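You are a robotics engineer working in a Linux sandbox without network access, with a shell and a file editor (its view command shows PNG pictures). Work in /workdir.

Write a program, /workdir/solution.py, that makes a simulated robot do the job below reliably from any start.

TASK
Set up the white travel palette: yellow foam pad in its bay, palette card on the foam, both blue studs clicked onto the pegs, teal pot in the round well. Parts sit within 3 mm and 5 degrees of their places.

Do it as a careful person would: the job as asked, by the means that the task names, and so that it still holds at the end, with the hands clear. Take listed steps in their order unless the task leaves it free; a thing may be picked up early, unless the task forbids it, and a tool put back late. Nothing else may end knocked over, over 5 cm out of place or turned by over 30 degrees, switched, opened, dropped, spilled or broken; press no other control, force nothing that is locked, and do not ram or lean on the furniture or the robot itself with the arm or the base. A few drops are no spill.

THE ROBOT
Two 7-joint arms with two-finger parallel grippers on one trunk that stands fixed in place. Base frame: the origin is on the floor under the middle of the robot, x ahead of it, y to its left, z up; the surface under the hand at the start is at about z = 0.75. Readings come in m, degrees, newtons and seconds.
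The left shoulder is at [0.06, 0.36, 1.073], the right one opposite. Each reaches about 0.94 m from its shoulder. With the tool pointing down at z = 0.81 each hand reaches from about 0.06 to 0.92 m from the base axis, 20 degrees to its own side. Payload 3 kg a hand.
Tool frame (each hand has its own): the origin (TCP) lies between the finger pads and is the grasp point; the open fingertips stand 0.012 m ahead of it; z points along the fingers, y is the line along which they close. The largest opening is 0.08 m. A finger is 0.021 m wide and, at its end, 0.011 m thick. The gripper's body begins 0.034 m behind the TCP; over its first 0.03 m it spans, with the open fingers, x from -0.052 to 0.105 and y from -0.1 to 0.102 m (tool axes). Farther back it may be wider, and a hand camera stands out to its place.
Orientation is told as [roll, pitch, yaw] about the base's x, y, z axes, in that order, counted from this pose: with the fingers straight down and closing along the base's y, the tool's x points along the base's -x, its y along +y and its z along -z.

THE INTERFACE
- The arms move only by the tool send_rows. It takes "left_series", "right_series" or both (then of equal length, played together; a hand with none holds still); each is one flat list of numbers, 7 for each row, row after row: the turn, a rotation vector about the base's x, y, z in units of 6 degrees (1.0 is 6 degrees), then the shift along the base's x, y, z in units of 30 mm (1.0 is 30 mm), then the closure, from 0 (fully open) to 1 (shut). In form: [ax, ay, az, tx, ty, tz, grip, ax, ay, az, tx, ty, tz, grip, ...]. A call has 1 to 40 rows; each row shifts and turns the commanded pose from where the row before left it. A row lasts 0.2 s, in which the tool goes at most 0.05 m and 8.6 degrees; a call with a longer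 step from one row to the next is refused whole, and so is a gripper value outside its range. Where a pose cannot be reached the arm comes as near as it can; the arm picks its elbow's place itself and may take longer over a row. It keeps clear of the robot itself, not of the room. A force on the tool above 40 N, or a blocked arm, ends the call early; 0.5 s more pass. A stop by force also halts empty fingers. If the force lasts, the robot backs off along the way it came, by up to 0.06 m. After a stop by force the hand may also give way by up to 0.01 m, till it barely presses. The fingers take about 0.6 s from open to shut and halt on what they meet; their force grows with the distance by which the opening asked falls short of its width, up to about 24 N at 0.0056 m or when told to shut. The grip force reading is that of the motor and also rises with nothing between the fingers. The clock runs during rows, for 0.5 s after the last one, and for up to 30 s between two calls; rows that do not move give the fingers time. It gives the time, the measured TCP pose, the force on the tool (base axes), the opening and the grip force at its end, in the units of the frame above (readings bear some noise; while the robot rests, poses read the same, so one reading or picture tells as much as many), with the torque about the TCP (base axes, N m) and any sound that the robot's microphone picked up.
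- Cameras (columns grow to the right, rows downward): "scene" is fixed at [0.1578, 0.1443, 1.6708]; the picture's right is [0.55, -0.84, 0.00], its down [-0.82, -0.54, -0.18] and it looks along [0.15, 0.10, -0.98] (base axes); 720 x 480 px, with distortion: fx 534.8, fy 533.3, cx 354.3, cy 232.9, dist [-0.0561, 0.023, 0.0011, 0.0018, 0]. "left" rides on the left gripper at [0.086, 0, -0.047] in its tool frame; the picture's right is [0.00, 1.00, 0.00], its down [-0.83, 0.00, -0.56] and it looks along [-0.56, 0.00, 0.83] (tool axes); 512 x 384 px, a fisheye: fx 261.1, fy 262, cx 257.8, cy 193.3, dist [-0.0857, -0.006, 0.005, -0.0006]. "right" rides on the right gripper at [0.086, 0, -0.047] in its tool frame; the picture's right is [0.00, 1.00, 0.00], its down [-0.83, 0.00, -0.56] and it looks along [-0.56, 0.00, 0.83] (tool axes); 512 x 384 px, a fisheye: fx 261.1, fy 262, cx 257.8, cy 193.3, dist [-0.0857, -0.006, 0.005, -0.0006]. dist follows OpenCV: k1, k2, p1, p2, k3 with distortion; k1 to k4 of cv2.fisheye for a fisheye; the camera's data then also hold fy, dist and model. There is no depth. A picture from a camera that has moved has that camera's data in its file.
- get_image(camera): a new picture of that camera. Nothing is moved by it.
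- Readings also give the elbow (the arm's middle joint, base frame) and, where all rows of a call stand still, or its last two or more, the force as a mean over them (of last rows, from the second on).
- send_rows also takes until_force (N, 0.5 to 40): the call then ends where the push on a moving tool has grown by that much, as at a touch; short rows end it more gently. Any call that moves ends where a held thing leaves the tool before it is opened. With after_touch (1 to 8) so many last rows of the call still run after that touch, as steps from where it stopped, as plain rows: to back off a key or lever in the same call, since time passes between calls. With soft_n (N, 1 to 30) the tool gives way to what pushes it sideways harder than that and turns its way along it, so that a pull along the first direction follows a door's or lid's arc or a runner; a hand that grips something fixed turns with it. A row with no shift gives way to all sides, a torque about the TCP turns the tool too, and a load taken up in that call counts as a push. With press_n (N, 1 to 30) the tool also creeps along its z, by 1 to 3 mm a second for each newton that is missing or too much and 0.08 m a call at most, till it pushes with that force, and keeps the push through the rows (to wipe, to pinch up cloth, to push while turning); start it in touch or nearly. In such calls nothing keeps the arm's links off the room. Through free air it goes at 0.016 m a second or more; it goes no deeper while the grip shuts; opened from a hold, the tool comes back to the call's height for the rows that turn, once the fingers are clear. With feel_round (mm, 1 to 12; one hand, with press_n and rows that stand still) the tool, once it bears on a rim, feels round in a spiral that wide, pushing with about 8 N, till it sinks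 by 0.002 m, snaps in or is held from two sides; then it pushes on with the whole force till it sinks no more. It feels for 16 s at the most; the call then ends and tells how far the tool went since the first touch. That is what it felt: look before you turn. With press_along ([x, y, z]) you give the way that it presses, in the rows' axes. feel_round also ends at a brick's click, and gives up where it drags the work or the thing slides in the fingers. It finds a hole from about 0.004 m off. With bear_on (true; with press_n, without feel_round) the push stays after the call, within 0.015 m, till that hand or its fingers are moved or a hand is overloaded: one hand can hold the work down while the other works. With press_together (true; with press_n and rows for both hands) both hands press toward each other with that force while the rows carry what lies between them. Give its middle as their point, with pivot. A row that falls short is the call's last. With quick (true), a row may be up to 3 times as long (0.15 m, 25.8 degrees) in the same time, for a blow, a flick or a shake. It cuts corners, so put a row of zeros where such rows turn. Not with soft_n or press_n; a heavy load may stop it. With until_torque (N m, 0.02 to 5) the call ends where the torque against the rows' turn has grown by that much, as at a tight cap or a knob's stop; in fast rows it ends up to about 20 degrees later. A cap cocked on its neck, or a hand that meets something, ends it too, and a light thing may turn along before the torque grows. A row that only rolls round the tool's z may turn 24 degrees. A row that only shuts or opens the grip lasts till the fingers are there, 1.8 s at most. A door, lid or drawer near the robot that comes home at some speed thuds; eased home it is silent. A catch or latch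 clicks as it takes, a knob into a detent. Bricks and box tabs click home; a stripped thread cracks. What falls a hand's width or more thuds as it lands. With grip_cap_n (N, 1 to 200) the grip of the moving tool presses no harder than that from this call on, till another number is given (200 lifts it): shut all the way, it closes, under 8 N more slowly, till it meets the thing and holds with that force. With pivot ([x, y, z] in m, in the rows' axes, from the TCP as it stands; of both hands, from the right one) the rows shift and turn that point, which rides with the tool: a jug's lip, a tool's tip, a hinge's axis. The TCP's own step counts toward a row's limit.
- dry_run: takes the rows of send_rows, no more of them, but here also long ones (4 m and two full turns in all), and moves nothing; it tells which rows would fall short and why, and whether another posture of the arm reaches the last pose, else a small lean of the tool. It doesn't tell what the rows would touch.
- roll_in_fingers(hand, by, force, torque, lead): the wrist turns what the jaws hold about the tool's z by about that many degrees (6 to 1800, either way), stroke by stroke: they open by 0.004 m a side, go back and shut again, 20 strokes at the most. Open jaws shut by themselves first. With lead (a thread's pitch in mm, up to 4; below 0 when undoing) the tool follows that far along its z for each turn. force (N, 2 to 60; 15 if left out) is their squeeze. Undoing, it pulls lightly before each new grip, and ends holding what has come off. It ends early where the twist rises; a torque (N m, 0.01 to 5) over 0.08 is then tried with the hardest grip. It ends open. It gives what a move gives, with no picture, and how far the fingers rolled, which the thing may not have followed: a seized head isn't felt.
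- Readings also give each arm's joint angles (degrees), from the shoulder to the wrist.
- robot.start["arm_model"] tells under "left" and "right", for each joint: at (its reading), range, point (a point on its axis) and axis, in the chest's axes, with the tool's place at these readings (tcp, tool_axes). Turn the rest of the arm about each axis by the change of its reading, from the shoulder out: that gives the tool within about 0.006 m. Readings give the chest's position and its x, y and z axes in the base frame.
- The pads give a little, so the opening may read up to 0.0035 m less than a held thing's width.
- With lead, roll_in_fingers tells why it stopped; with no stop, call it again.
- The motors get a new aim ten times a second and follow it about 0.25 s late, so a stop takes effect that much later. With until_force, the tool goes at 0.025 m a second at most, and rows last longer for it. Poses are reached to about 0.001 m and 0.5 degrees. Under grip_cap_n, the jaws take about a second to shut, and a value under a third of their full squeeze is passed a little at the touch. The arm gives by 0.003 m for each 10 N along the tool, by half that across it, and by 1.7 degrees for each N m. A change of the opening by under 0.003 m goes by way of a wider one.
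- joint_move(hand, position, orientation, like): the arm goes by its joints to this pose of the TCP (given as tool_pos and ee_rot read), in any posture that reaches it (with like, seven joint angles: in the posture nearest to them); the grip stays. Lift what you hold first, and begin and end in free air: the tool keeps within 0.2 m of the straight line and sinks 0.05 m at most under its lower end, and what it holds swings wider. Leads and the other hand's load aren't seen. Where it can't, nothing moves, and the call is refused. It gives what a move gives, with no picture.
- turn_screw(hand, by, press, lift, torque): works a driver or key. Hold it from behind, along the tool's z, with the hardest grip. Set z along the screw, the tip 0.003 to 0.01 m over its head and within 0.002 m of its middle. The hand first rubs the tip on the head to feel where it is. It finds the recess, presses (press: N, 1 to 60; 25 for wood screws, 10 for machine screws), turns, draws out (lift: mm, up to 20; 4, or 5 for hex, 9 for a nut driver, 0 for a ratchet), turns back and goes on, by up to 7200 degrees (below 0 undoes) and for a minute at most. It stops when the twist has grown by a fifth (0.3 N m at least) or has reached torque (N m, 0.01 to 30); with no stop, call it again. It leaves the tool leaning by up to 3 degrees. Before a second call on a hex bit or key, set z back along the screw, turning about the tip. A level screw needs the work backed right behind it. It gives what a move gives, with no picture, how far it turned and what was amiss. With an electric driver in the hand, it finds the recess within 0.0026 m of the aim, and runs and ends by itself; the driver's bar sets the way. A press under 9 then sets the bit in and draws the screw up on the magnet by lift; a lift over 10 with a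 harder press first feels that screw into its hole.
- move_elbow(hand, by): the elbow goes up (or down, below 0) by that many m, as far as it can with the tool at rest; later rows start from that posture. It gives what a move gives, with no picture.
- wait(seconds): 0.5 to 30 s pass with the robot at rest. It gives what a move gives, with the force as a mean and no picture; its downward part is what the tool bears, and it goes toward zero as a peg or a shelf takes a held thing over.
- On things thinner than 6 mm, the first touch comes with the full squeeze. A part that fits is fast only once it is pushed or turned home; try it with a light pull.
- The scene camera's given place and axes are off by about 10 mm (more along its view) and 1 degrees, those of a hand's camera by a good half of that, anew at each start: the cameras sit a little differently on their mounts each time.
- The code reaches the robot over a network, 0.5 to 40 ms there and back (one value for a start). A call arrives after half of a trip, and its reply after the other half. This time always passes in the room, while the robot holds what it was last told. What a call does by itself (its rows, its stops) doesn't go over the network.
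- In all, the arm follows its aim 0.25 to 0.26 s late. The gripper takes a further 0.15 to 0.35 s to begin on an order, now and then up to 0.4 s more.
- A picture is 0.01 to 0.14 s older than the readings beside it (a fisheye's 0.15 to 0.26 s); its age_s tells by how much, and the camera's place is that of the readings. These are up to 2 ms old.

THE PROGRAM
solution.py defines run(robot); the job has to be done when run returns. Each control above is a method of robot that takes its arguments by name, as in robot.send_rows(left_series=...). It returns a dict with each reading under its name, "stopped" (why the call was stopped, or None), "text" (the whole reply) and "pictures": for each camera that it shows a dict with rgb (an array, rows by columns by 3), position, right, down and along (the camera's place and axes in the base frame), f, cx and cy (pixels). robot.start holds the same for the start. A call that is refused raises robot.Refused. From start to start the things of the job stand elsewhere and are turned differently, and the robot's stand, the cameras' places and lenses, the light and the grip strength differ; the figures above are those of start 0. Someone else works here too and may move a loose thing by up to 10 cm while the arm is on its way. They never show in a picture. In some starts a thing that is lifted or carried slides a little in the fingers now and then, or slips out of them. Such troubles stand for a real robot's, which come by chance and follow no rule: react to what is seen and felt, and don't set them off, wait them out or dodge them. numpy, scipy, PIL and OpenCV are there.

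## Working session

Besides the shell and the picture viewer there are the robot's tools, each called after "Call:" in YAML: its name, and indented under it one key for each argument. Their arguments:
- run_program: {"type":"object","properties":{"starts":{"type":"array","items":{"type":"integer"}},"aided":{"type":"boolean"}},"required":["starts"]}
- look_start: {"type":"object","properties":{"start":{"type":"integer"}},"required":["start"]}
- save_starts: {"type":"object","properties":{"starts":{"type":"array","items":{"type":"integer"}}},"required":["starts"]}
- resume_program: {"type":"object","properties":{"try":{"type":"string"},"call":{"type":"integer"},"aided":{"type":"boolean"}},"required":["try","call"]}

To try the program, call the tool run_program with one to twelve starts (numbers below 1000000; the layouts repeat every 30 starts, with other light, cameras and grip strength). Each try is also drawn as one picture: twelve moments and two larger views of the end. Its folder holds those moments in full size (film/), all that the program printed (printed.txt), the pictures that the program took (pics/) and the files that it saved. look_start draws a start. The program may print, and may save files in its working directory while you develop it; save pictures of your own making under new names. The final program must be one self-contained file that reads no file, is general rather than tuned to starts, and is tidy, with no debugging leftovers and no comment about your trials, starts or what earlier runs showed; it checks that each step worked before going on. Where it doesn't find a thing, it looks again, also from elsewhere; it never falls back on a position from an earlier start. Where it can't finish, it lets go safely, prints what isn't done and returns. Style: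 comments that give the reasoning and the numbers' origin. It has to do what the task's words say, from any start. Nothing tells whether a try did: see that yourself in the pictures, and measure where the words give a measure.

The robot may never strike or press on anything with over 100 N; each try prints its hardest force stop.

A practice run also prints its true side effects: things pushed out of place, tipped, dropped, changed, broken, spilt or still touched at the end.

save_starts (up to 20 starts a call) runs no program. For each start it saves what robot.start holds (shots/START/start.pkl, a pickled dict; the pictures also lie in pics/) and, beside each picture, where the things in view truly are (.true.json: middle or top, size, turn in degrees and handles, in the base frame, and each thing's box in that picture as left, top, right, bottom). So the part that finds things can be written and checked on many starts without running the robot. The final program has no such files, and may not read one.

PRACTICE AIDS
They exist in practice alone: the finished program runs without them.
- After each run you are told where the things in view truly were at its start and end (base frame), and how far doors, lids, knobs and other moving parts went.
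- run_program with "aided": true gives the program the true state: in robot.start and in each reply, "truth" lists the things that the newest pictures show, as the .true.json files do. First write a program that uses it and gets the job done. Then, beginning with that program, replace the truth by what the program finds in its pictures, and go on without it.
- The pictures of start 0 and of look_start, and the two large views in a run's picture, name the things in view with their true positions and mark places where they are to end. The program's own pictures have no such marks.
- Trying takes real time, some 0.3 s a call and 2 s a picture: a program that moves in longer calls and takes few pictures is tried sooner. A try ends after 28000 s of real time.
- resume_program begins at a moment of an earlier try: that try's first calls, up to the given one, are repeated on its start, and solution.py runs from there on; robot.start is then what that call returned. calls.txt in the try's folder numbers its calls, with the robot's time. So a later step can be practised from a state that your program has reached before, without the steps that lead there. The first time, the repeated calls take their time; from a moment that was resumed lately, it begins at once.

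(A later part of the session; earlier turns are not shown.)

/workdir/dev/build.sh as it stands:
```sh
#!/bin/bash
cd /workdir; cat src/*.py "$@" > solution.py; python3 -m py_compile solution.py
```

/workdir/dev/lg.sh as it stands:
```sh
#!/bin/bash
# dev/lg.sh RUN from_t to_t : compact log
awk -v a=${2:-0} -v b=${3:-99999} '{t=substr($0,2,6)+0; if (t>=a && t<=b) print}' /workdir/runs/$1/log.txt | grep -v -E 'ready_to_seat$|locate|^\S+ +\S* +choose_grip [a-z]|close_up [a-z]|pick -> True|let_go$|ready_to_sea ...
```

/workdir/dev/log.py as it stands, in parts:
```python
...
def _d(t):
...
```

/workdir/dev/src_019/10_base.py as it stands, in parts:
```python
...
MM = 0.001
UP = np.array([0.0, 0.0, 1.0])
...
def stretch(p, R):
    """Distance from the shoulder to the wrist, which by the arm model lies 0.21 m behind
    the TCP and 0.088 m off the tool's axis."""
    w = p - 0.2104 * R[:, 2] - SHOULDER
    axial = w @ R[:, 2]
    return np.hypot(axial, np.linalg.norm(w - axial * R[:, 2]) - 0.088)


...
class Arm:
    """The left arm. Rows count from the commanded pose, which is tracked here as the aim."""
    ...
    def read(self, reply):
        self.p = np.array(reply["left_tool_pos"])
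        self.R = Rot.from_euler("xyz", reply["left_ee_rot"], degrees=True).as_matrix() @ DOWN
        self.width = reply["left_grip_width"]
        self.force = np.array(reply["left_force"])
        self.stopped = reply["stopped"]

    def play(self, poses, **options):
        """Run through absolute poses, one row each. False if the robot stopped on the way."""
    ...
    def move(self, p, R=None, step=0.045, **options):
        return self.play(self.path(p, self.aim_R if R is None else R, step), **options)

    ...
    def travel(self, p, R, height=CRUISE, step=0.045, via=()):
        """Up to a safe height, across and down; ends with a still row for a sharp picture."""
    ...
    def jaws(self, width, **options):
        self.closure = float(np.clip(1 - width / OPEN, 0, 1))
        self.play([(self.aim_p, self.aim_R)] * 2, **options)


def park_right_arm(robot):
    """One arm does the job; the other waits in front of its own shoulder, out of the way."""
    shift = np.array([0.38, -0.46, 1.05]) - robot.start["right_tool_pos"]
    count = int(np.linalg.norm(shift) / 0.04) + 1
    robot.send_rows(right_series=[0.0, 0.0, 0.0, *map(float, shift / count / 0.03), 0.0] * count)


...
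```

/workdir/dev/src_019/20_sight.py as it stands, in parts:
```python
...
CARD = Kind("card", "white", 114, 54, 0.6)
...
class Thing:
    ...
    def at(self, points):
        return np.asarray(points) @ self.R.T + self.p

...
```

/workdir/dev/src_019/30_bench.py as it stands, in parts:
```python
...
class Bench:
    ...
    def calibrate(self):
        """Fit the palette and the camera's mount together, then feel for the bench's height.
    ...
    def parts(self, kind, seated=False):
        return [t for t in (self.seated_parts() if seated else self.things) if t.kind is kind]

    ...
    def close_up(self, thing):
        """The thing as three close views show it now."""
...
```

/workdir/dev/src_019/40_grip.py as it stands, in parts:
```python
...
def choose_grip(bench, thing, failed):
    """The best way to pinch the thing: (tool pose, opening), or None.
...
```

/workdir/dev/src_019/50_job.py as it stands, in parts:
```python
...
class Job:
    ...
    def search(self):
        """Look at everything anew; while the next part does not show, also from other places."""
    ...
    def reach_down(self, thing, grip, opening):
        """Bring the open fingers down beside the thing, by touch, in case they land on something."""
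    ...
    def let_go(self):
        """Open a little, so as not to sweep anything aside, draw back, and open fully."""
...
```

View /workdir/runs/019_start90/film.png

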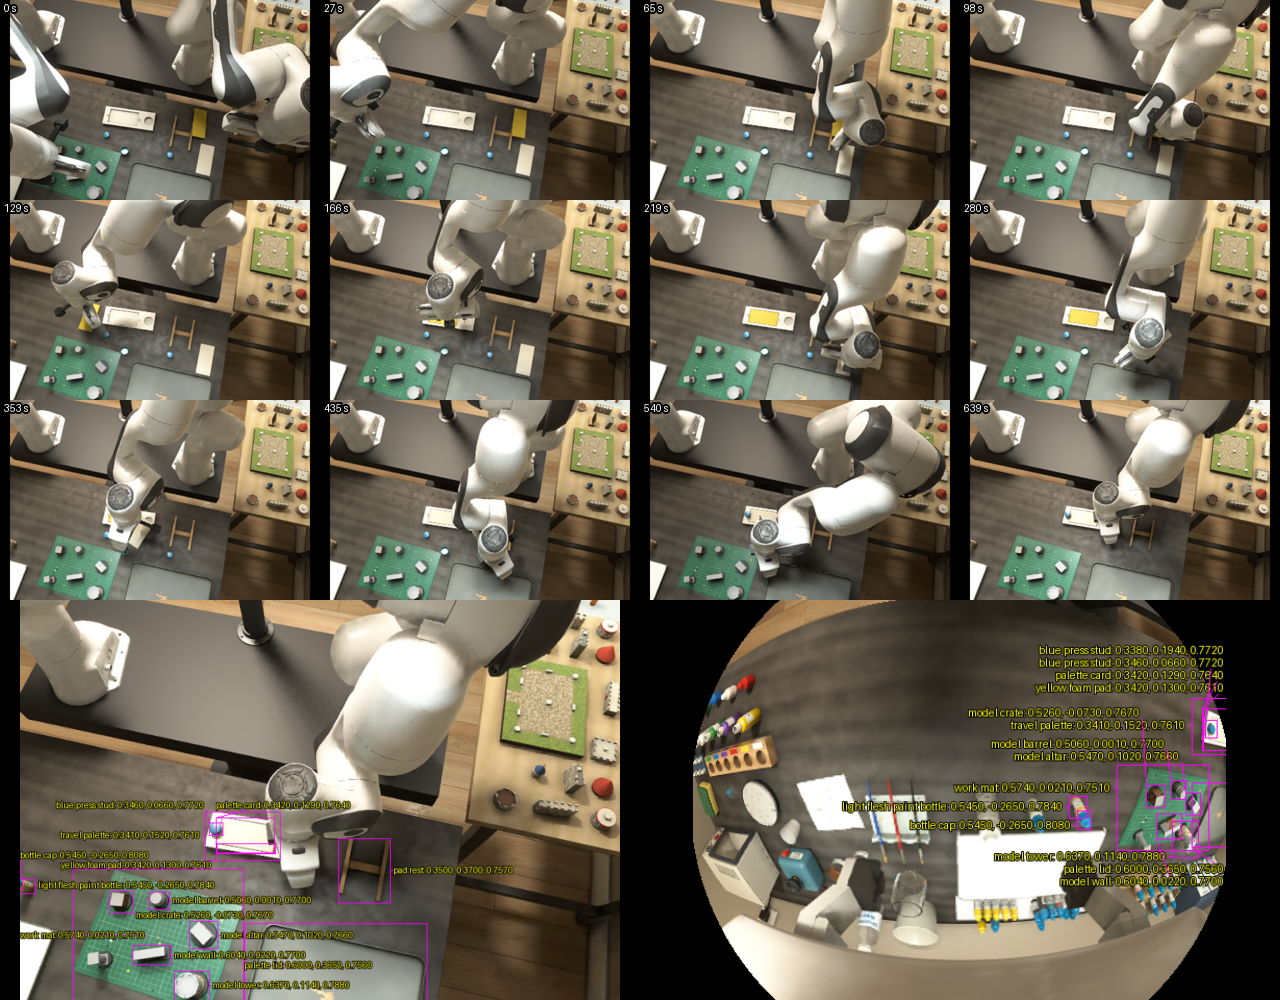

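```bash
cd /workdir && sed -n '295,304p;338,349p' runs/019_start90/calls.txt | tr '\n' ';'; cat > dev/x1.py <<'E'


def run(robot):
    np.set_printoptions(suppress=True,precision=3)
    f=open('log.txt','w')
    def P(*a): print(*a,file=f,flush=True)
    arm=Arm(robot)
    def tell(tag,r):
        arm.read(r); P(tag,r['time_s'],(arm.p*1000).round(1),'st',round(stretch(arm.p,arm.R),3),r['left_joint angles'],r['left_elbow'],'|',r['stopped'],'|',[l for l in r['text'].split('\n') if not l.startswith(('left_','right_','time_s','chest'))])
    tell('start',robot.start)
    up=[0,0,0,0,0,1.0,0]*3
    P(robot.dry_run(left_series=up)['text'])
    tell('up',robot.send_rows(left_series=up))
    tell('up again',robot.send_rows(left_series=up))
    tell('out',robot.send_rows(left_series=[0,0,0,1.0,-.4,0,0]*3))
    tell('elbow',robot.move_elbow(hand='left',by=0.3))
    tell('in',robot.send_rows(left_series=[0,0,0,-1.0,.4,0,0]*3))
    tell('up',robot.send_rows(left_series=up))
E
dev/build.sh dev/x1.py
```

```text
295 537.3 s send_rows;296 538.0 s send_rows;297 539.8 s send_rows;298 541.1 s send_rows;299 541.1 s get_image;300 544.8 s send_rows;301 544.8 s get_image;302 548.9 s send_rows;303 549.8 s send_rows;304 550.7 s send_rows;338 583.1 s send_rows;339 584.6 s send_rows;340 585.7 s send_rows;341 586.6 s send_rows;342 587.9 s send_rows;343 588.6 s send_rows;344 588.6 s get_image;345 589.3 s send_rows;346 589.3 s get_image;347 590.0 s send_rows;348 590.0 s get_image;349 591.2 s send_rows;
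```

Call:
resume_program:
  try: "019_start90"
  call: 342
  aided: true

```text
start 90: the program ran to its end; ended at 609 s after 7 calls; force stops 0; side effects: tp pot broken; picture: runs/020_start90/film.png
truly, at the start (base frame, m): travel palette middle [0.34, 0.152, 0.761], turned 95.0 degrees; yellow foam pad middle [0.295, 0.429, 0.761], turned -175.0 degrees; palette card middle [0.428, 0.476, 0.75], turned 0.0 degrees; teal water pot middle [0.47, 0.171, 0.766], turned -63.0 degrees; blue press stud middle [0.444, 0.341, 0.757], turned 100.0 degrees; blue press stud middle [0.425, 0.083, 0.757], turned 59.0 degrees; model tower middle [0.637, 0.114, 0.788], turned -92.0 degrees; model wall middle [0.604, 0.022, 0.77], turned -68.0 degrees; model altar middle [0.547, 0.102, 0.766], turned -120.0 degrees; model barrel middle [0.506, 0.001, 0.77], turned -92.0 degrees; work mat middle [0.574, 0.021, 0.751], turned -92.0 degrees; model pillar middle [0.636, -0.067, 0.779], turned -67.0 degrees; model crate middle [0.526, -0.073, 0.767], turned -80.0 degrees; pad rest middle [0.35, 0.37, 0.757], turned -89.0 degrees; bottle cap middle [0.545, -0.265, 0.808], turned -82.0 degrees; round battlement middle [0.14, 0.628, 0.749], turned 0.0 degrees
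truly, at the end (base frame, m): travel palette middle [0.34, 0.152, 0.761], turned 95.0 degrees; yellow foam pad middle [0.342, 0.129, 0.761], turned -85.0 degrees; palette card middle [0.391, 0.183, 0.762], turned -16.0 degrees; teal water pot middle [7.947, -1.337, -59.993], turned 12.0 degrees; blue press stud middle [0.352, 0.065, 0.777], turned 62.0 degrees; blue press stud middle [0.432, 0.084, 0.757], turned 59.0 degrees; pad rest middle [0.35, 0.37, 0.757], turned -89.0 degrees; model altar middle [0.547, 0.102, 0.766], turned -120.0 degrees; model barrel middle [0.506, 0.001, 0.77], turned -92.0 degrees; bottle cap middle [0.545, -0.265, 0.808], turned -82.0 degrees; light flesh paint bottle middle [0.545, -0.265, 0.784], turned -82.0 degrees; palette lid middle [0.6, 0.365, 0.756], turned -89.0 degrees; work mat middle [0.574, 0.021, 0.751], turned -92.0 degrees; model tower middle [0.637, 0.114, 0.788], turned -92.0 degrees; model crate middle [0.526, -0.073, 0.767], turned -80.0 degrees; model wall middle [0.604, 0.022, 0.77], turned -68.0 degrees
```

```bash
cd /workdir && cut -c1-520 runs/020_start90/log.txt; ls runs/020_start90/film
```

```text
start 600.2 [242.6 219.4 826.2] st 0.174 [162.4, 79.0, -82.3, 173.3, 87.9, 80.6, -93.1] [-0.2162, 0.1856, 1.1236] | None | ["left hand out of reach, approached as far as the arm can: row 1 (row 1: the arm would meet the robot's body; short by 0.013 m and 0.0 degrees)", "left joints allow a turn about the tool's z of: [0.0, -210.0]"]
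left hand would fall short: row 1, 2, 3 (row 1: the arm would meet the robot's body; short by 0.031 m and 0.0 degrees; another posture of the arm reaches the last pose)
up 600.9 [242.6 219.4 826.2] st 0.174 [162.4, 79.0, -82.3, 173.3, 87.9, 80.6, -93.1] [-0.2162, 0.1856, 1.1236] | None | ["left hand out of reach, approached as far as the arm can: row 1 (row 1: the arm would meet the robot's body; short by 0.029 m and 0.0 degrees)", "left joints allow a turn about the tool's z of: [0.0, -210.0]"]
up again 601.6 [242.6 219.4 826.2] st 0.174 [162.4, 79.0, -82.3, 173.3, 87.9, 80.6, -93.1] [-0.2162, 0.1856, 1.1236] | None | ["left hand out of reach, approached as far as the arm can: row 1 (row 1: the arm would meet the robot's body; short by 0.03 m and 0.0 degrees)", "left joints allow a turn about the tool's z of: [0.0, -210.0]"]
out 602.9 [335.  181.9 826.5] st 0.27 [138.0, 82.1, -82.7, 156.4, 84.7, 81.3, -100.7] [-0.1198, 0.0869, 1.1049] | None | ["left joints allow a turn about the tool's z of: [110.0, -180.0]"]
elbow 605.3 [334.7 182.  826.4] st 0.269 [127.1, 10.6, -86.5, 163.6, 17.1, 24.7, -60.1] [0.0872, 0.2611, 1.3851] | None | ['left hand out of reach, approached as far as the arm can: row 1']
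in 608.5 [242.5 219.2 828. ] st 0.173 [163.0, 80.5, -82.4, 173.5, 88.2, 82.0, -92.9] [-0.2142, 0.1905, 1.1119] | None | ["left joints allow a turn about the tool's z of: [80.0, -210.0]"]
up 609.2 [242.6 219.  829.1] st 0.174 [162.9, 80.5, -82.8, 173.4, 87.7, 82.2, -93.0] [-0.2157, 0.1911, 1.1149] | None | ["left hand out of reach, approached as far as the arm can: row 1 (row 1: the arm would meet the robot's body; short by 0.028 m and 0.0 degrees)", "left joints allow a turn about the tool's z of: [0.0, -210.0]"]
00_0s.png
01_27s.png
02_64s.png
03_98s.png
04_129s.png
05_166s.png
06_202s.png
07_259s.png
08_330s.png
09_414s.png
10_513s.png
11_609s.png
```

View /workdir/runs/020_start90/film.png

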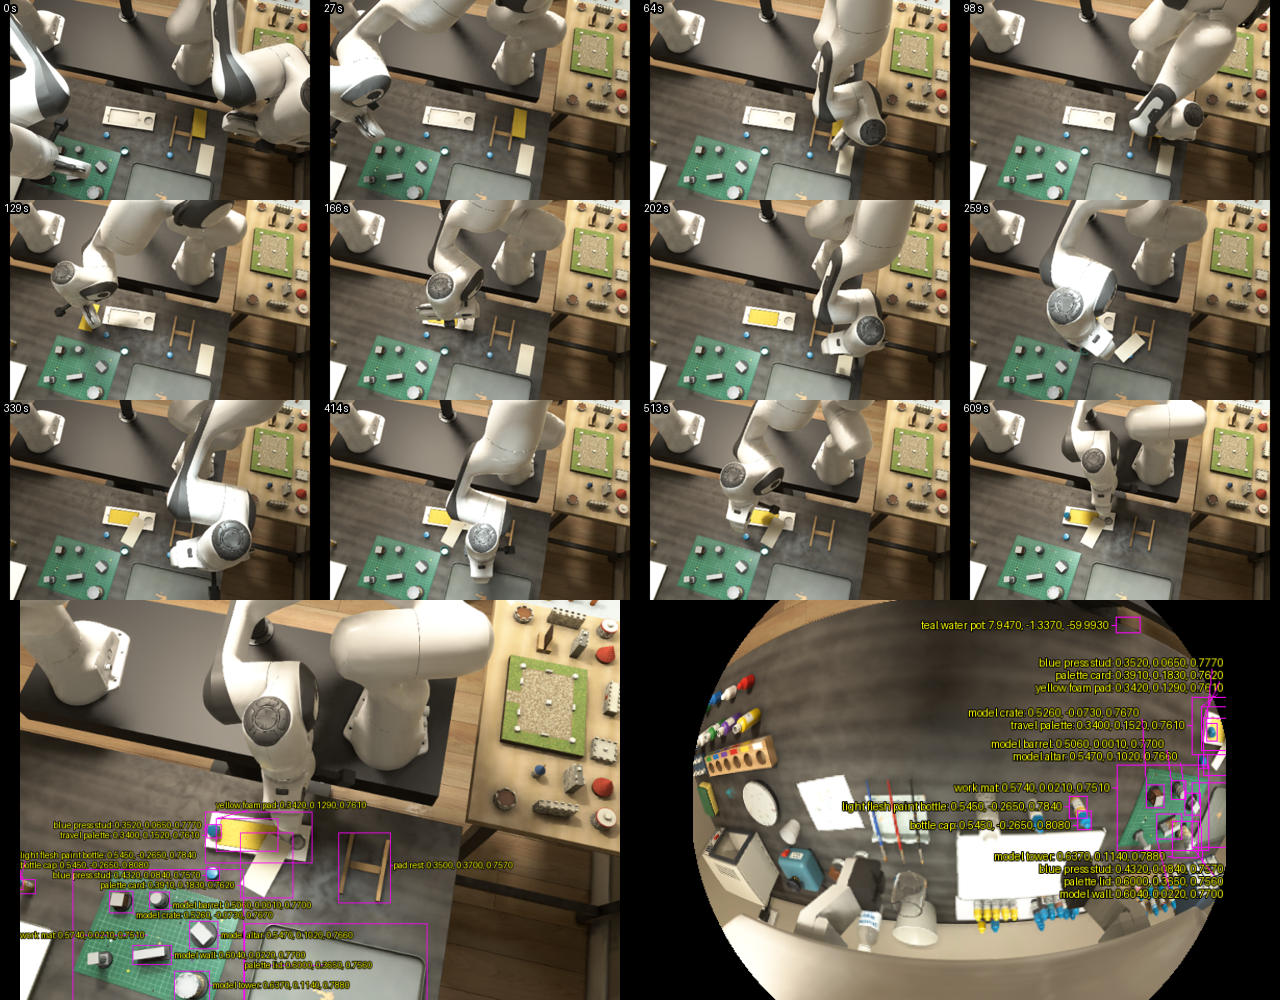

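```bash
cd /workdir; for r in 92 116 103 91 97 106; do echo == $r; grep -B7 -E '!! Lost in pick' runs/019_start$r/log.txt | grep -E 'choose_grip ->|fit |jaws 0|left the tool|close_up ->' | sed -E 's/ +/ /g' | cut -c1-150; done; dev/lg.sh 019_start92 190 260 | cut -c1-150
```

```text
== 92
[ 153.0] fit card[740. 292.8 750.2] y88.0 p0.0 r0.0 m1.00 ERR[ 0. -0.2 0.5] 0.0
[ 165.9] jaws 0 -> 0.0 at [740.1 284.8 762.4] [-0.4 0.8 3.9]
== 116
[ 111.0] fit foam pad[638.3 432.7 763.3] y54.9 p0.0 r-28.2 m0.82 ERR[ 0.1 -0.5 -0.1] -0.1
[ 120.6] jaws 0 -> 0.0 at [631.2 437. 778.8] [-0.1 -0.5 0.8]
[ 206.6] fit foam pad[636.6 434. 761.8] y54.8 p0.0 r-25.4 m0.87 ERR[ 0.5 -0.3 0.5] -0.2
[ 213.3] jaws 0 -> 54.1 at [630.4 428.4 769.1] [-0.3 -0.6 0. ]
[ 214.8] * stopped in row 4 (left hand): the held thing left the tool; the comman [629.5 428.6 786.4] [-0.3 0. -0.1] w 43.4
== 103
[ 196.2] fit card[841.4 141. 758.3] y2.3 p0.1 r19.5 m0.91 ERR[ 0.4 -0.1 -0.4] 0.3
[ 207.6] jaws 0 -> 33.8 at [826.6 139.6 770.8] [0.7 2.4 7.1]
[ 278.0] fit card[840.7 130.3 757.4] y1.6 p-0.1 r16.6 m0.93 ERR[-1.3 0.2 0.7] -0.4
[ 289.0] jaws 0 -> 34.1 at [814.9 129.7 767.5] [-0.3 1.7 7.7]
== 91
[ 194.1] fit card[773.8 135.8 750. ] y90.5 p-0.0 r0.0 m1.00 ERR[ 0.8 -0.2 0.3] 0.5
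[ 206.3] jaws 0 -> 0.0 at [773.6 136.3 762.6] [-0.4 0.2 3.5]
[ 317.5] close_up -> stud[621.4 359.9 750. ] y0.0 p0.0 r0.0 m0.81 ERR[ 0.4 -0.1 0. ] 0.0
[ 317.5] choose_grip -> (tool[621.4 359.9 764.5] yaw -45 lean 0.0 st 0.483, 36.0)
[ 328.7] fit stud[621.4 359.9 750. ] y0.0 p0.0 r0.0 m0.00 ERR[10.4 85.9 0. ] 0.0
== 97
[ 159.7] fit card[799.5 392.6 757.2] y111.3 p0.0 r15.5 m0.99 ERR[ 0.6 -0.3 -0.5] 0.3
[ 170.6] jaws 0 -> 38.3 at [805.9 377.7 766.1] [-0.1 -0.5 6.2]
== 106
[ 158.2] fit card[833.6 365.5 758.5] y87.5 p1.9 r-14.1 m1.00 ERR[0.5 0.5 0.8] 0.5
[ 169.1] jaws 0 -> 33.4 at [834.6 381.6 769.5] [2.3 0.2 8. ]
[ 247.8] fit card[825.5 366.3 757.8] y88.7 p1.7 r-13.4 m1.00 ERR[-0.6 0.3 0.1] -0.3
[ 260.1] jaws 0 -> 34.1 at [825.8 366.2 769.6] [1.2 1.2 6.9]
[ 725.4] close_up -> pot[775.9 230.5 749.9] y-0.1 p-0.0 r0.0 m0.85 ERR[-0.1 0.5 -0.1] 0.0
[ 725.4] choose_grip -> (tool[775.9 230.5 775.9] yaw -53 lean 0.0 st 0.645, 44.0)
[ 731.4] fit pot[775.9 230.5 749.9] y-0.1 p-0.0 r0.0 m0.00 ERR[ -9.1 -51.5 -0.1] 0.0
[197.4] pictures 27 .. 32
[197.4] survey
[197.4] card[756.4 292.1 750.1] y87.9 p-0.1 r-0.1 m1.00 ERR[0.4 0.1 0.4] -0.1
[197.4] stud[706.5 14.9 749.9] y0.0 p2.0 r-0.8 m0.93 ERR[0.2 0. -0.1] 0.0
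[197.4] stud[636.8 425.4 750.3] y-0.0 p0.1 r1.5 m0.91 ERR[-0.2 0.2 0.3] 0.0
[197.4] pot[654.5 -37.1 750.1] y-0.2 p5.5 r5.1 m0.82 ERR[1.1 1.5 -0.1] 0.0
[197.4] pad rest[649.9 342.4 750.2] y0.1 m0.76
[197.4] lid[899.4 314.8 750.2] y90.8 m0.63
[197.4] cutting mat[890. -35. 750.2] y91.9 m0.64 ERR[-5. 5. 0.7] 1.9
[197.4] === checkpoint call 99
[197.4] advance card on the foam
[218.5] pictures 33 .. 35
[218.5] close_up -> card[756.4 291.8 750.2] y87.9 m1.00 ERR[0.4 -0.2 0.5] -0.1
[218.5] !! Stuck in advance there is no way to grip the card
```

```bash
cd /workdir && cat > dev/cardgrips.py <<'E'
import re,glob,sys
for f in sorted(glob.glob('/workdir/runs/0*/log.txt')):
    run=f.split('/')[3]
    if run<sys.argv[1]: continue
    L=open(f).read().split('\n'); kind=sys.argv[2] if len(sys.argv)>2 else 'card'
    for i,l in enumerate(L):
        if re.search(r'reach_down '+kind,l):
            m=re.search(r'\] y(\S+) p(\S+) r(\S+) .*tool\[(.*?)\] yaw (\S+) lean (\S+) st (\S+) (\S+)',l)
            out=f"{run} {l[1:7]} p{m[2]} r{m[3]} z{m[4].split()[2]} lean{m[6]} st{m[7]} o{m[8]}"
            for k in L[i+1:i+14]:
                k=re.sub(r' +',' ',k).replace('[ ','[')
                if 'settle' in k: s=re.findall(r'\[(.*?)\]',k); last=f" rot[{s[-1]}]"; out+=last
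                elif '* stopped' in k:
                    s=re.findall(r'\[(.*?)\]',k); out+=(' LEFT' if 'left the' in k else ' 40N' if 'limit' in k else ' touch')+f" z{s[1].split()[2]} f{s[2].split()[2]}"
                elif 'jaws 0 ' in k: s=re.findall(r'\[(.*?)\]',k); out+=f" => w{k.split('-> ')[1].split()[0]} z{s[1].split()[2]} f{s[2].split()[2]}"
                elif 'held' in k: out+=' held'+k.split('held')[1]; break
                elif '!!' in k: out+=' LOST'; break
            print(out)
E
python3 dev/cardgrips.py 015 | grep -v ^017 | cut -c1-200; python3 dev/cardgrips.py 017 | grep ^017 | grep 'p-\?0.0 r-\?0.0' | cut -c1-200
```

```text
015_start20  163.0 p-0.2 r-0.2 z774.6 lean0.3 st0.474 o66.0 rot[0.03 -0.34 0.07] rot[-0.06 -0.36 -0.03] => w53.7 z775.1 f-0.1 held [-28.4 0.5 10. ] [1.54 -0.69 0.15] w 53.7
015_start36  264.7 p0.0 r0.0 z762.1 lean0.0 st0.634 o66.0 rot[0.13 -0.06 0.19] touch z762.1 f1.5 => w53.3 z762.1 f0.3 held [1.3 0.1 10.7] [-0.08 -0.38 0.11] w 53.3
015_start44  163.7 p-5.1 r-5.5 z769.7 lean7.5 st0.608 o66.0 rot[0.05 -0.17 -0.11] rot[0.13 -0.24 -0.11] => w0.0 z770.4 f-0.2 LOST
015_start44  236.3 p-4.9 r-4.9 z767.7 lean7.0 st0.603 o66.0 rot[-0.09 0.04 -0.29] rot[-0.02 0.11 0.2 ] => w53.2 z767. f-0.6 held [-0.2 -0. 9.4] [-0.59 -0.36 0.43] w 53.2
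015_start44  287.1 p0.0 r0.0 z761.9 lean0.0 st0.643 o66.0 rot[-0.1 -0.1 -0.19] touch z762.1 f-0.2 => w53.4 z762.1 f0. held [0.2 0.1 10.9] [0.36 -0.06 0.08] w 53.4
016_start60  196.2 p0.0 r0.0 z761.9 lean0.0 st0.314 o66.0 rot[0.1 -0.2 0.04] touch z762.1 f9. => w53.4 z762.2 f-0.2 held [1. 0.2 11.2] [-0. 0.2] w 53.4
016_start60  265.7 p5.2 r-5.3 z768.3 lean7.4 st0.308 o66.0 rot[0.23 0.09 0.09] rot[0.16 0.02 0.09] => w53.7 z768.5 f-0.2 held [0.4 0.2 9.3] [0. 1.] w 53.7
016_start60  308.9 p0.0 r0.0 z761.9 lean0.0 st0.398 o66.0 rot[0. 0. 0.19] touch z762.2 f0.7 => w53.0 z762.3 f0.1 held [0.5 0.1 10.7] [0.4 -0.3] w 53.0
016_start62  146.2 p0.0 r0.0 z762.3 lean0.0 st0.604 o66.0 rot[-0.2 0.11 0.09] touch z762.1 f-0.3 => w53.5 z762.1 f0.3 held [8.7 -0.3 10. ] [0.1 0.3] w 53.5
016_start63  149.8 p6.2 r-2.7 z767.6 lean6.8 st0.691 o66.0 rot[-0.11 -0.16 -0.02] rot[-0.11 -0.16 -0.02] => w53.6 z768. f0.1 held [-8.1 0. 11. ] [-0.1 -0.2] w 53.6
016_start65  142.7 p3.5 r-6.1 z768. lean4.7 st0.640 o66.0 rot[0.19 0.17 0.01] touch z772. f1.1
016_start65  170.1 p3.4 r-6.1 z765.6 lean3.4 st0.651 o66.0 touch z773.9 f0.8
016_start65  197.0 p3.2 r-5.7 z769.3 lean5.7 st0.642 o66.0 rot[0.07 0.21 -0.04] touch z770.7 f0.4 => w53.3 z771.2 f2.2 held [34.7 0. 14.7] [3.2 -0.1] w 53.4
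016_start68  215.5 p0.0 r0.0 z762. lean0.0 st0.630 o66.0 rot[-0.21 0.23 0.1 ] touch z762.1 f0.3 => w53.5 z762.1 f-0.5 held [0.4 0. 12.1] [-0.3 -0. ] w 53.5
019_start103  196.2 p0.1 r19.5 z766.5 lean11.0 st0.689 o60.0 rot[-0.1 -0.07 0.02] touch z766.6 f0.4 => w33.8 z770.8 f7.1 LOST
019_start103  278.0 p-0.0 r16.6 z762.6 lean5.0 st0.692 o66.0 rot[0. -0. 0.05] touch z762.8 f0.5 => w34.1 z767.5 f7.7 LOST
019_start103  360.1 p0.0 r0.2 z761.7 lean0.0 st0.696 o66.0 rot[-0.1 -0. 0.16] touch z762. f-0.8 => w53.2 z762. f0.3 held [-41.3 0. 18. ] [-7.2 -0.2] w 53.2
019_start106  158.2 p1.9 r-14.1 z763.9 lean2.1 st0.686 o66.0 rot[0.09 -0.09 -0.19] touch z764.8 f0.1 => w33.4 z769.5 f8. LOST
019_start106  247.8 p1.7 r-13.4 z765.2 lean4.4 st0.669 o66.0 rot[-0.1 0.21 -0.26] touch z765.3 f-0.4 => w34.1 z769.6 f6.9 LOST
019_start106  329.7 p1.8 r-13.3 z765.1 lean4.3 st0.662 o66.0 rot[-0. 0.15 -0.17] touch z765.1 f0.5 => w52.7 z765.1 f-0.3 held [-16.3 0. 7.2] [-1.9 -9.2] w 52.7
019_start106  400.4 p-2.9 r-13.4 z765.4 lean4.4 st0.682 o66.0 rot[0.05 -0.11 0.2 ] touch z765.4 f-0.5 => w52.7 z765.4 f0.1 held [-0.5 0. 6.4] [2.9 -9. ] w 52.8
019_start106  483.6 p9.6 r5.8 z774.3 lean11.3 st0.689 o66.0 rot[0.3 0.03 -0.1 ] rot[-0.03 -0.35 -0.05] => w53.3 z773.9 f0.2 held [-3.8 -0. 10.2] [-0.3 0. ] w 53.3
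019_start106  559.6 p6.5 r2.2 z768.9 lean6.9 st0.659 o66.0 rot[-0.01 -0.27 0.07] rot[0.3 0.13 0.06] => w53.6 z768.9 f-0.4 held [-8. -0. 10.6] [0.2 0.1] w 53.6
019_start115  313.6 p-8.5 r0.4 z769.4 lean8.5 st0.530 o66.0 rot[0. 0.14 -0.2 ] rot[0. 0.14 -0.2 ] => w53.5 z768.6 f-0.1 held [-0. 0. 9.8] [0.1 -0. ] w 53.5
019_start116  397.8 p-8.1 r0.0 z768.6 lean8.1 st0.690 o66.0 rot[0.29 -0.07 0.15] rot[-0.2 -0.01 -0.23] => w53.3 z768.9 f0.3 held [0.4 0. 10.9] [-0.1 -0.1] w 53.3
019_start90  218.7 p-0.0 r-0.0 z762.2 lean0.0 st0.314 o66.0 rot[-0.1 0. -0.15] touch z762. f-0.6 => w53.7 z762.1 f0. held [0.4 -0. 11.9] [0. -0.] w 53.7
019_start90  296.7 p-8.4 r9.8 z773.2 lean13.0 st0.276 o66.0 rot[-0.17 -0.01 0.24] rot[-0.17 -0.01 -0.26] => w53.3 z773. f-1.4 held [-0.1 -0. 8.7] [-0.1 -0.2] w 53.3
019_start90  366.1 p9.8 r4.4 z769. lean10.8 st0.339 o66.0 rot[-0.07 -0.18 -0.14] rot[-0.03 -0.09 -0.14] => w53.7 z768.7 f-0.8 held [20.5 -0. 10.3] [-0.1 0. ] w 53.7
019_start91  148.7 p-2.8 r-16.5 z773.7 lean16.8 st0.702 o60.0 rot[0.05 0.06 -0.12] touch z773.7 f-0.6 => w53.4 z773.7 f0.4 held [28.1 1.5 10.5] [0. 4.1] w 53.4
019_start91  194.1 p-0.0 r0.0 z762. lean0.0 st0.667 o66.0 rot[-0.1 0.3 0.15] touch z762.3 f0.5 => w0.0 z762.6 f3.5 LOST
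019_start91  272.1 p-0.0 r0.0 z762. lean0.0 st0.663 o66.0 rot[-0.1 -0. 0.16] touch z761.8 f0.8 => w53.1 z761.9 f-0.5 held [0.6 0. 11.9] [0. 0.] w 53.1
019_start92  153.0 p0.0 r0.0 z762.2 lean0.0 st0.604 o66.0 rot[-0.2 0.01 -0.21] touch z761.9 f0.4 => w0.0 z762.4 f3.9 LOST
019_start93  181.4 p6.6 r-2.8 z767.6 lean7.2 st0.690 o66.0 rot[0.25 0.08 -0.04] rot[0.25 0.08 -0.04] => w53.1 z767.8 f0.5 held [-8.4 0. 10.8] [0.2 -0.1] w 53.1
019_start97  159.7 p-0.0 r15.5 z762.1 lean0.0 st0.665 o66.0 rot[0.06 0.13 0.12] touch z761.8 f0.3 => w38.3 z766.1 f6.2 LOST
019_start97  241.7 p0.0 r-0.0 z762.1 lean0.0 st0.660 o66.0 rot[0.09 0.04 -0.19] touch z762. f0. => w53.4 z762.1 f0. held [-24.3 -0. 12.2] [-0.5 0.1] w 53.4
017_start20  296.1 p0.0 r-0.0 z774.7 lean0.0 st0.476 o66.0 rot[0.15 -0.16 -0.23] rot[0.12 -0.07 0.27] => w53.5 z773.9 f0.3 held [-24.4 -0. 9.8] [0.1 0.1] w 53.5
017_start20  558.0 p0.0 r-0.0 z762.1 lean0.0 st0.564 o66.0 rot[-0.2 0.1 0.1] touch z762.2 f0.6 => w53.5 z762.2 f1.2 held [-0.8 -0. 10.9] [-0.1 -0.1] w 53.5
017_start39  548.3 p-0.0 r-0.0 z762.1 lean0.0 st0.616 o66.0 rot[-0.1 0.2 0.22] touch z762.2 f0. => w53.5 z762.2 f0.4 held [-0.1 0. 12.1] [-0.1 -0.2] w 53.5
017_start39  621.8 p0.0 r-0.0 z774.6 lean3.0 st0.497 o66.0 rot[-0.01 -0.1 0.21] touch z774.3 f0.1 => w53.4 z774.5 f0.2 held [-3.7 0. 9.9] [-0. -3.] w 53.4
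017_start39  667.7 p-0.0 r0.0 z762.1 lean0.0 st0.617 o66.0 rot[-0.1 -0.2 -0. ] touch z762.2 f-0.5 => w53.4 z762.2 f0.1 held [-0.6 -0. 12.1] [-0.1 0.2] w 53.4
017_start39  806.5 p0.0 r-0.0 z762.1 lean0.0 st0.600 o66.0 rot[0.09 0.21 0.04] touch z762.1 f-0.2 => w53.5 z762.1 f0.2 held [44. 0. 15.6] [4.7 -0.1] w 53.5
017_start44  461.9 p0.0 r-0.0 z761.9 lean0.0 st0.641 o66.0 rot[-0.2 0. 0.1] touch z762.1 f0.6 => w53.6 z762.2 f0.7 held [-0.5 0. 11.1] [-0.1 0. ] w 53.6
017_start68  352.9 p0.0 r0.0 z762.3 lean0.0 st0.630 o66.0 rot[0.18 0.13 -0.04] touch z762.1 f-0.3 => w53.3 z762.1 f-0.1 held [-0.7 0. 11.8] [0.1 -0.2] w 53.3
017_start68  421.5 p0.0 r-0.0 z762.3 lean0.0 st0.631 o66.0 rot[0.26 -0.15 0. ] touch z762.2 f0. => w53.5 z762.2 f0.6 held [0.1 0. 11.9] [0.3 0. ] w 53.5
017_start68  539.6 p-0.0 r0.0 z762.3 lean0.0 st0.608 o66.0 rot[0. 0.1 -0.23] touch z761.8 f0.6 => w53.6 z761.8 f0.3 held [-0.1 0. 11.5] [0. -0.1] w 53.6
017_start68  619.6 p-0.0 r-0.0 z762.3 lean0.0 st0.606 o66.0 rot[-0.1 -0.1 -0.18] touch z762. f0. => w53.3 z762. f0. held [0.3 -0. 11.7] [-0.1 0.1] w 53.3
```

```bash
cd /workdir && cat > dev/x2.py <<'E'


def experiment(robot):
    park_right_arm(robot); job=Job(robot); b,arm=job.bench,job.arm; b.calibrate()
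    out=open('res.txt','w')
    def P(*a): print(*a,file=out,flush=True)
    todo=[(2.4,10),(1.2,10),(1.2,6),(2.4,6),(2.4,10),(1.2,10),(1.2,6),(2.4,6),(3.6,10),(0.6,6),(0,6),(0,10),(0,6),(0,10),(0,10)]
    for rnd in range(4):
        if not todo: break
        thing=b.close_up(b.parts(CARD)[0]); g=choose_grip(b,thing,[])
        if g is None: P('no grip'); break
        grip,opening=g; P('card',_d(thing),'|',_d(grip),'roll',round(np.degrees(np.arcsin(grip.R[2,1])),1),'pitch',round(np.degrees(np.arcsin(grip.R[2,0])),1))
        arm.jaws(opening); arm.travel(grip.at(-0.025*UP),grip.R)
        while todo:
            d,cap=todo.pop(0)
            try: job.reach_down(thing,grip,opening)
            except Lost: P('lost'); break
            z0=arm.p[2]
            if d: arm.play([(arm.aim_p-d*MM*UP,arm.aim_R)]*3)
            f1=arm.force.copy(); z1=arm.p[2]
            arm.jaws(0,grip_cap_n=cap); w=arm.width; f2=arm.force.copy(); z2=arm.p[2]; st=arm.stopped
            arm.move(arm.aim_p+(d+1)*MM*UP); w2=arm.width
            P(f'd{d} cap{cap} z0 {z0*1000:.1f} z1 {z1*1000:.1f} f1 {f1[2]:.1f} -> w{w*1000:.1f} z{z2*1000:.1f} f{f2[2]:.1f} up w{w2*1000:.1f}',str(st)[:60] if st else '')
            arm.jaws(opening,grip_cap_n=200); arm.move(arm.aim_p-0.005*arm.aim_R[:,2])
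            if w2<0.049: break
        job.let_go()
E
dev/build.sh dev/x2.py dev/log.py
```

```text
(no output)
```

Call:
run_program:
  starts: [127,136,122,138]
  aided: true

```text
start 127: the program ran to its end; ended at 174 s after 72 calls; force stops 0; side effects: none; picture: runs/021_start127/film.png
truly, at the start (base frame, m): travel palette middle [0.697, 0.094, 0.761], turned -98.0 degrees; yellow foam pad middle [0.767, 0.313, 0.767], turned -176.0 degrees; palette card middle [0.799, 0.393, 0.758], turned -69.0 degrees; teal water pot middle [0.785, 0.119, 0.765], turned 112.0 degrees; blue press stud middle [0.691, 0.24, 0.757], turned 98.0 degrees; blue press stud middle [0.831, 0.012, 0.757], turned -137.0 degrees; pad rest middle [0.715, 0.347, 0.757], turned -89.0 degrees; round battlement middle [0.54, 0.578, 0.749], turned 0.0 degrees; model barrel middle [0.928, -0.062, 0.77], turned -90.0 degrees; blue capped turret middle [0.464, 0.64, 0.761], turned 0.0 degrees; model crate middle [0.95, -0.135, 0.767], turned -78.0 degrees
truly, at the end (base frame, m): travel palette middle [0.697, 0.094, 0.761], turned -98.0 degrees; yellow foam pad middle [0.767, 0.313, 0.767], turned -176.0 degrees; palette card middle [0.8, 0.393, 0.758], turned -69.0 degrees; teal water pot middle [0.785, 0.119, 0.765], turned 112.0 degrees; blue press stud middle [0.691, 0.24, 0.757], turned 98.0 degrees; blue press stud middle [0.831, 0.012, 0.757], turned -137.0 degrees; pad rest middle [0.715, 0.347, 0.757], turned -89.0 degrees; palette lid middle [1.0, 0.315, 0.756], turned -89.0 degrees; top desk drawer unit drawer middle [0.798, 0.26, 0.537], slid to 0.0 (shut 0.0, open 0.315); round battlement middle [0.54, 0.578, 0.749], turned 0.0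 degrees; short castle wall middle [0.542, 0.678, 0.761], turned 94.0 degrees; model altar middle [0.965, 0.04, 0.766], turned -118.0 degrees; second desk drawer unit drawer middle [0.798, 0.26, 0.441], slid to 0.0 (shut 0.0, open 0.315); model tower middle [1.055, 0.055, 0.788], turned -90.0 degrees
truly, parts that move: top desk drawer unit drawer slides from 0 (shut) to 315 (open) mm: 0 at the start, 0 to 0 on the way, 0 at the end; second desk drawer unit drawer slides from 0 (shut) to 315 (open) mm: 0 at the start, 0 to 0 on the way, 0 at the end
pictures 23 robot s 173.8 real s 238

start 136: the program ran to its end; ended at 276 s after 124 calls; force stops 0; side effects: none; picture: runs/021_start136/film.png
truly, at the start (base frame, m): travel palette middle [0.642, 0.147, 0.761], turned -90.0 degrees; yellow foam pad middle [0.718, 0.336, 0.767], turned -14.0 degrees; palette card middle [0.833, 0.365, 0.758], turned -93.0 degrees; teal water pot middle [0.776, 0.23, 0.765], turned -139.0 degrees; blue press stud middle [0.623, 0.38, 0.757], turned -136.0 degrees; blue press stud middle [0.732, 0.059, 0.757], turned -120.0 degrees; round battlement middle [0.49, 0.578, 0.749], turned 0.0 degrees; blue capped turret middle [0.414, 0.64, 0.761], turned 0.0 degrees
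truly, at the end (base frame, m): travel palette middle [0.642, 0.147, 0.761], turned -90.0 degrees; yellow foam pad middle [0.707, 0.334, 0.766], turned -7.0 degrees; palette card middle [0.795, 0.367, 0.75], turned -82.0 degrees; teal water pot middle [0.776, 0.23, 0.765], turned -139.0 degrees; blue press stud middle [0.623, 0.38, 0.757], turned -136.0 degrees; blue press stud middle [0.732, 0.059, 0.757], turned -120.0 degrees; pad rest middle [0.704, 0.362, 0.757], turned -84.0 degrees; palette lid middle [0.942, 0.309, 0.756], turned -82.0 degrees; top desk drawer unit drawer middle [0.748, 0.26, 0.537], slid to 0.0 (shut 0.0, open 0.315); model altar middle [0.915, 0.04, 0.766], turned -118.0 degrees; model tower middle [1.005, 0.055, 0.788], turned -90.0 degrees; second desk drawer unit drawer middle [0.748, 0.26, 0.441], slid to 0.0 (shut 0.0, open 0.315)
truly, parts that move: top desk drawer unit drawer slides from 0 (shut) to 315 (open) mm: 0 at the start, 0 to 0 on the way, 0 at the end; second desk drawer unit drawer slides from 0 (shut) to 315 (open) mm: 0 at the start, 0 to 0 on the way, 0 at the end
~~~~~~~~~~~~~~~~~~~~~~~~^^^^^^^
  File "solution.py", line 1467, in experiment
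    thing=b.close_up(b.parts(CARD)[0]); g=choose_grip(b,thing,[])
  File "solution.py", line 1510, in g
    try: r=f(*a,**k)
           ~^^^^^^^^
  File "solution.py", line 992, in close_up
    raise Lost
<run_path>.Lost

pictures 23 robot s 276.0 real s 385

start 122: the program ran to its end; ended at 276 s after 161 calls; force stops 2, the hardest at 40 N; side effects: none; picture: runs/021_start122/film.png
truly, at the start (base frame, m): travel palette middle [0.598, 0.113, 0.761], turned -108.0 degrees; yellow foam pad middle [0.686, 0.392, 0.767], turned -45.0 degrees; palette card middle [0.74, 0.293, 0.75], turned 88.0 degrees; teal water pot middle [0.652, -0.04, 0.765], turned -63.0 degrees; blue press stud middle [0.637, 0.425, 0.757], turned 3.0 degrees; blue press stud middle [0.706, 0.015, 0.757], turned -67.0 degrees; round battlement middle [0.44, 0.578, 0.749], turned 0.0 degrees; pad rest middle [0.65, 0.342, 0.757], turned -90.0 degrees; model barrel middle [0.828, -0.062, 0.77], turned -90.0 degrees; model altar middle [0.865, 0.04, 0.766], turned -118.0 degrees; blue capped turret middle [0.364, 0.64, 0.761], turned 0.0 degrees; short castle wall middle [0.442, 0.678, 0.761], turned 94.0 degrees; model crate middle [0.85, -0.135, 0.767], turned -78.0 degrees; work mat middle [0.895, -0.04, 0.751], turned -90.0 degrees; model wall middle [0.925, -0.038, 0.77], turned -66.0 degrees; model tower middle [0.955, 0.055, 0.788], turned -90.0 degrees
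truly, at the end (base frame, m): travel palette middle [0.598, 0.113, 0.761], turned -108.0 degrees; yellow foam pad middle [0.686, 0.392, 0.767], turned -45.0 degrees; palette card middle [0.742, 0.293, 0.75], turned 88.0 degrees; teal water pot middle [0.652, -0.04, 0.765], turned -63.0 degrees; blue press stud middle [0.637, 0.425, 0.757], turned 3.0 degrees; blue press stud middle [0.706, 0.015, 0.757], turned -67.0 degrees; pad rest middle [0.65, 0.342, 0.757], turned -90.0 degrees; palette lid middle [0.9, 0.315, 0.756], turned -89.0 degrees; model altar middle [0.865, 0.04, 0.766], turned -118.0 degrees; top desk drawer unit drawer middle [0.698, 0.26, 0.537], slid to 0.0 (shut 0.0, open 0.315); model tower middle [0.955, 0.055, 0.788], turned -90.0 degrees; model barrel middle [0.828, -0.062, 0.77], turned -90.0 degrees; work mat middle [0.895, -0.04, 0.751], turned -90.0 degrees; model wall middle [0.925, -0.038, 0.77], turned -66.0 degrees; second desk drawer unit drawer middle [0.698, 0.26, 0.441], slid to 0.0 (shut 0.0, open 0.315); round battlement middle [0.44, 0.578, 0.749], turned 0.0 degrees
truly, parts that move: top desk drawer unit drawer slides from 0 (shut) to 315 (open) mm: 0 at the start, 0 to 0 on the way, 0 at the end; second desk drawer unit drawer slides from 0 (shut) to 315 (open) mm: 0 at the start, 0 to 0 on the way, 0 at the end
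pictures 20 robot s 276.0 real s 342

start 138: the program ran to its end; ended at 232 s after 170 calls; force stops 0; side effects: none; picture: runs/021_start138/film.png
truly, at the start (base frame, m): travel palette middle [0.662, 0.054, 0.761], turned 75.0 degrees; yellow foam pad middle [0.804, 0.359, 0.766], turned 57.0 degrees; palette card middle [0.66, 0.365, 0.764], turned -177.0 degrees; teal water pot middle [0.781, 0.01, 0.765], turned -120.0 degrees; blue press stud middle [0.67, 0.205, 0.757], turned 175.0 degrees; blue press stud middle [0.768, 0.158, 0.757], turned -170.0 degrees; pad rest middle [0.698, 0.311, 0.757], turned -118.0 degrees; round battlement middle [0.49, 0.578, 0.749], turned 0.0 degrees; blue capped turret middle [0.414, 0.64, 0.761], turned 0.0 degrees; short castle wall middle [0.492, 0.678, 0.761], turned 94.0 degrees; gate pier middle [0.418, 0.71, 0.767], turned 7.0 degrees; model barrel middle [0.878, -0.062, 0.77], turned -90.0 degrees
truly, at the end (base frame, m): travel palette middle [0.662, 0.054, 0.761], turned 75.0 degrees; yellow foam pad middle [0.804, 0.36, 0.766], turned 57.0 degrees; palette card middle [0.66, 0.365, 0.763], turned -178.0 degrees; teal water pot middle [0.781, 0.01, 0.765], turned -120.0 degrees; blue press stud middle [0.67, 0.205, 0.757], turned 175.0 degrees; blue press stud middle [0.768, 0.158, 0.757], turned -170.0 degrees; pad rest middle [0.698, 0.313, 0.757], turned -118.0 degrees; round battlement middle [0.49, 0.578, 0.749], turned 0.0 degrees; palette lid middle [0.943, 0.285, 0.756], turned -97.0 degrees; top desk drawer unit drawer middle [0.748, 0.26, 0.537], slid to 0.0 (shut 0.0, open 0.315); short castle wall middle [0.492, 0.678, 0.761], turned 94.0 degrees; blue capped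 turret middle [0.414, 0.64, 0.761], turned 0.0 degrees; model altar middle [0.915, 0.04, 0.766], turned -118.0 degrees; second desk drawer unit drawer middle [0.748, 0.26, 0.441], slid to 0.0 (shut 0.0, open 0.315); gate pier middle [0.418, 0.71, 0.767], turned 7.0 degrees
truly, parts that move: top desk drawer unit drawer slides from 0 (shut) to 315 (open) mm: 0 at the start, 0 to 0 on the way, 0 at the end; second desk drawer unit drawer slides from 0 (shut) to 315 (open) mm: 0 at the start, 0 to 0 on the way, 0 at the end; third desk drawer unit drawer slides from 0 (shut) to 315 (open) mm: 0 at the start, 0 to 0 on the way, 0 at the end
pictures 16 robot s 231.5 real s 281
```

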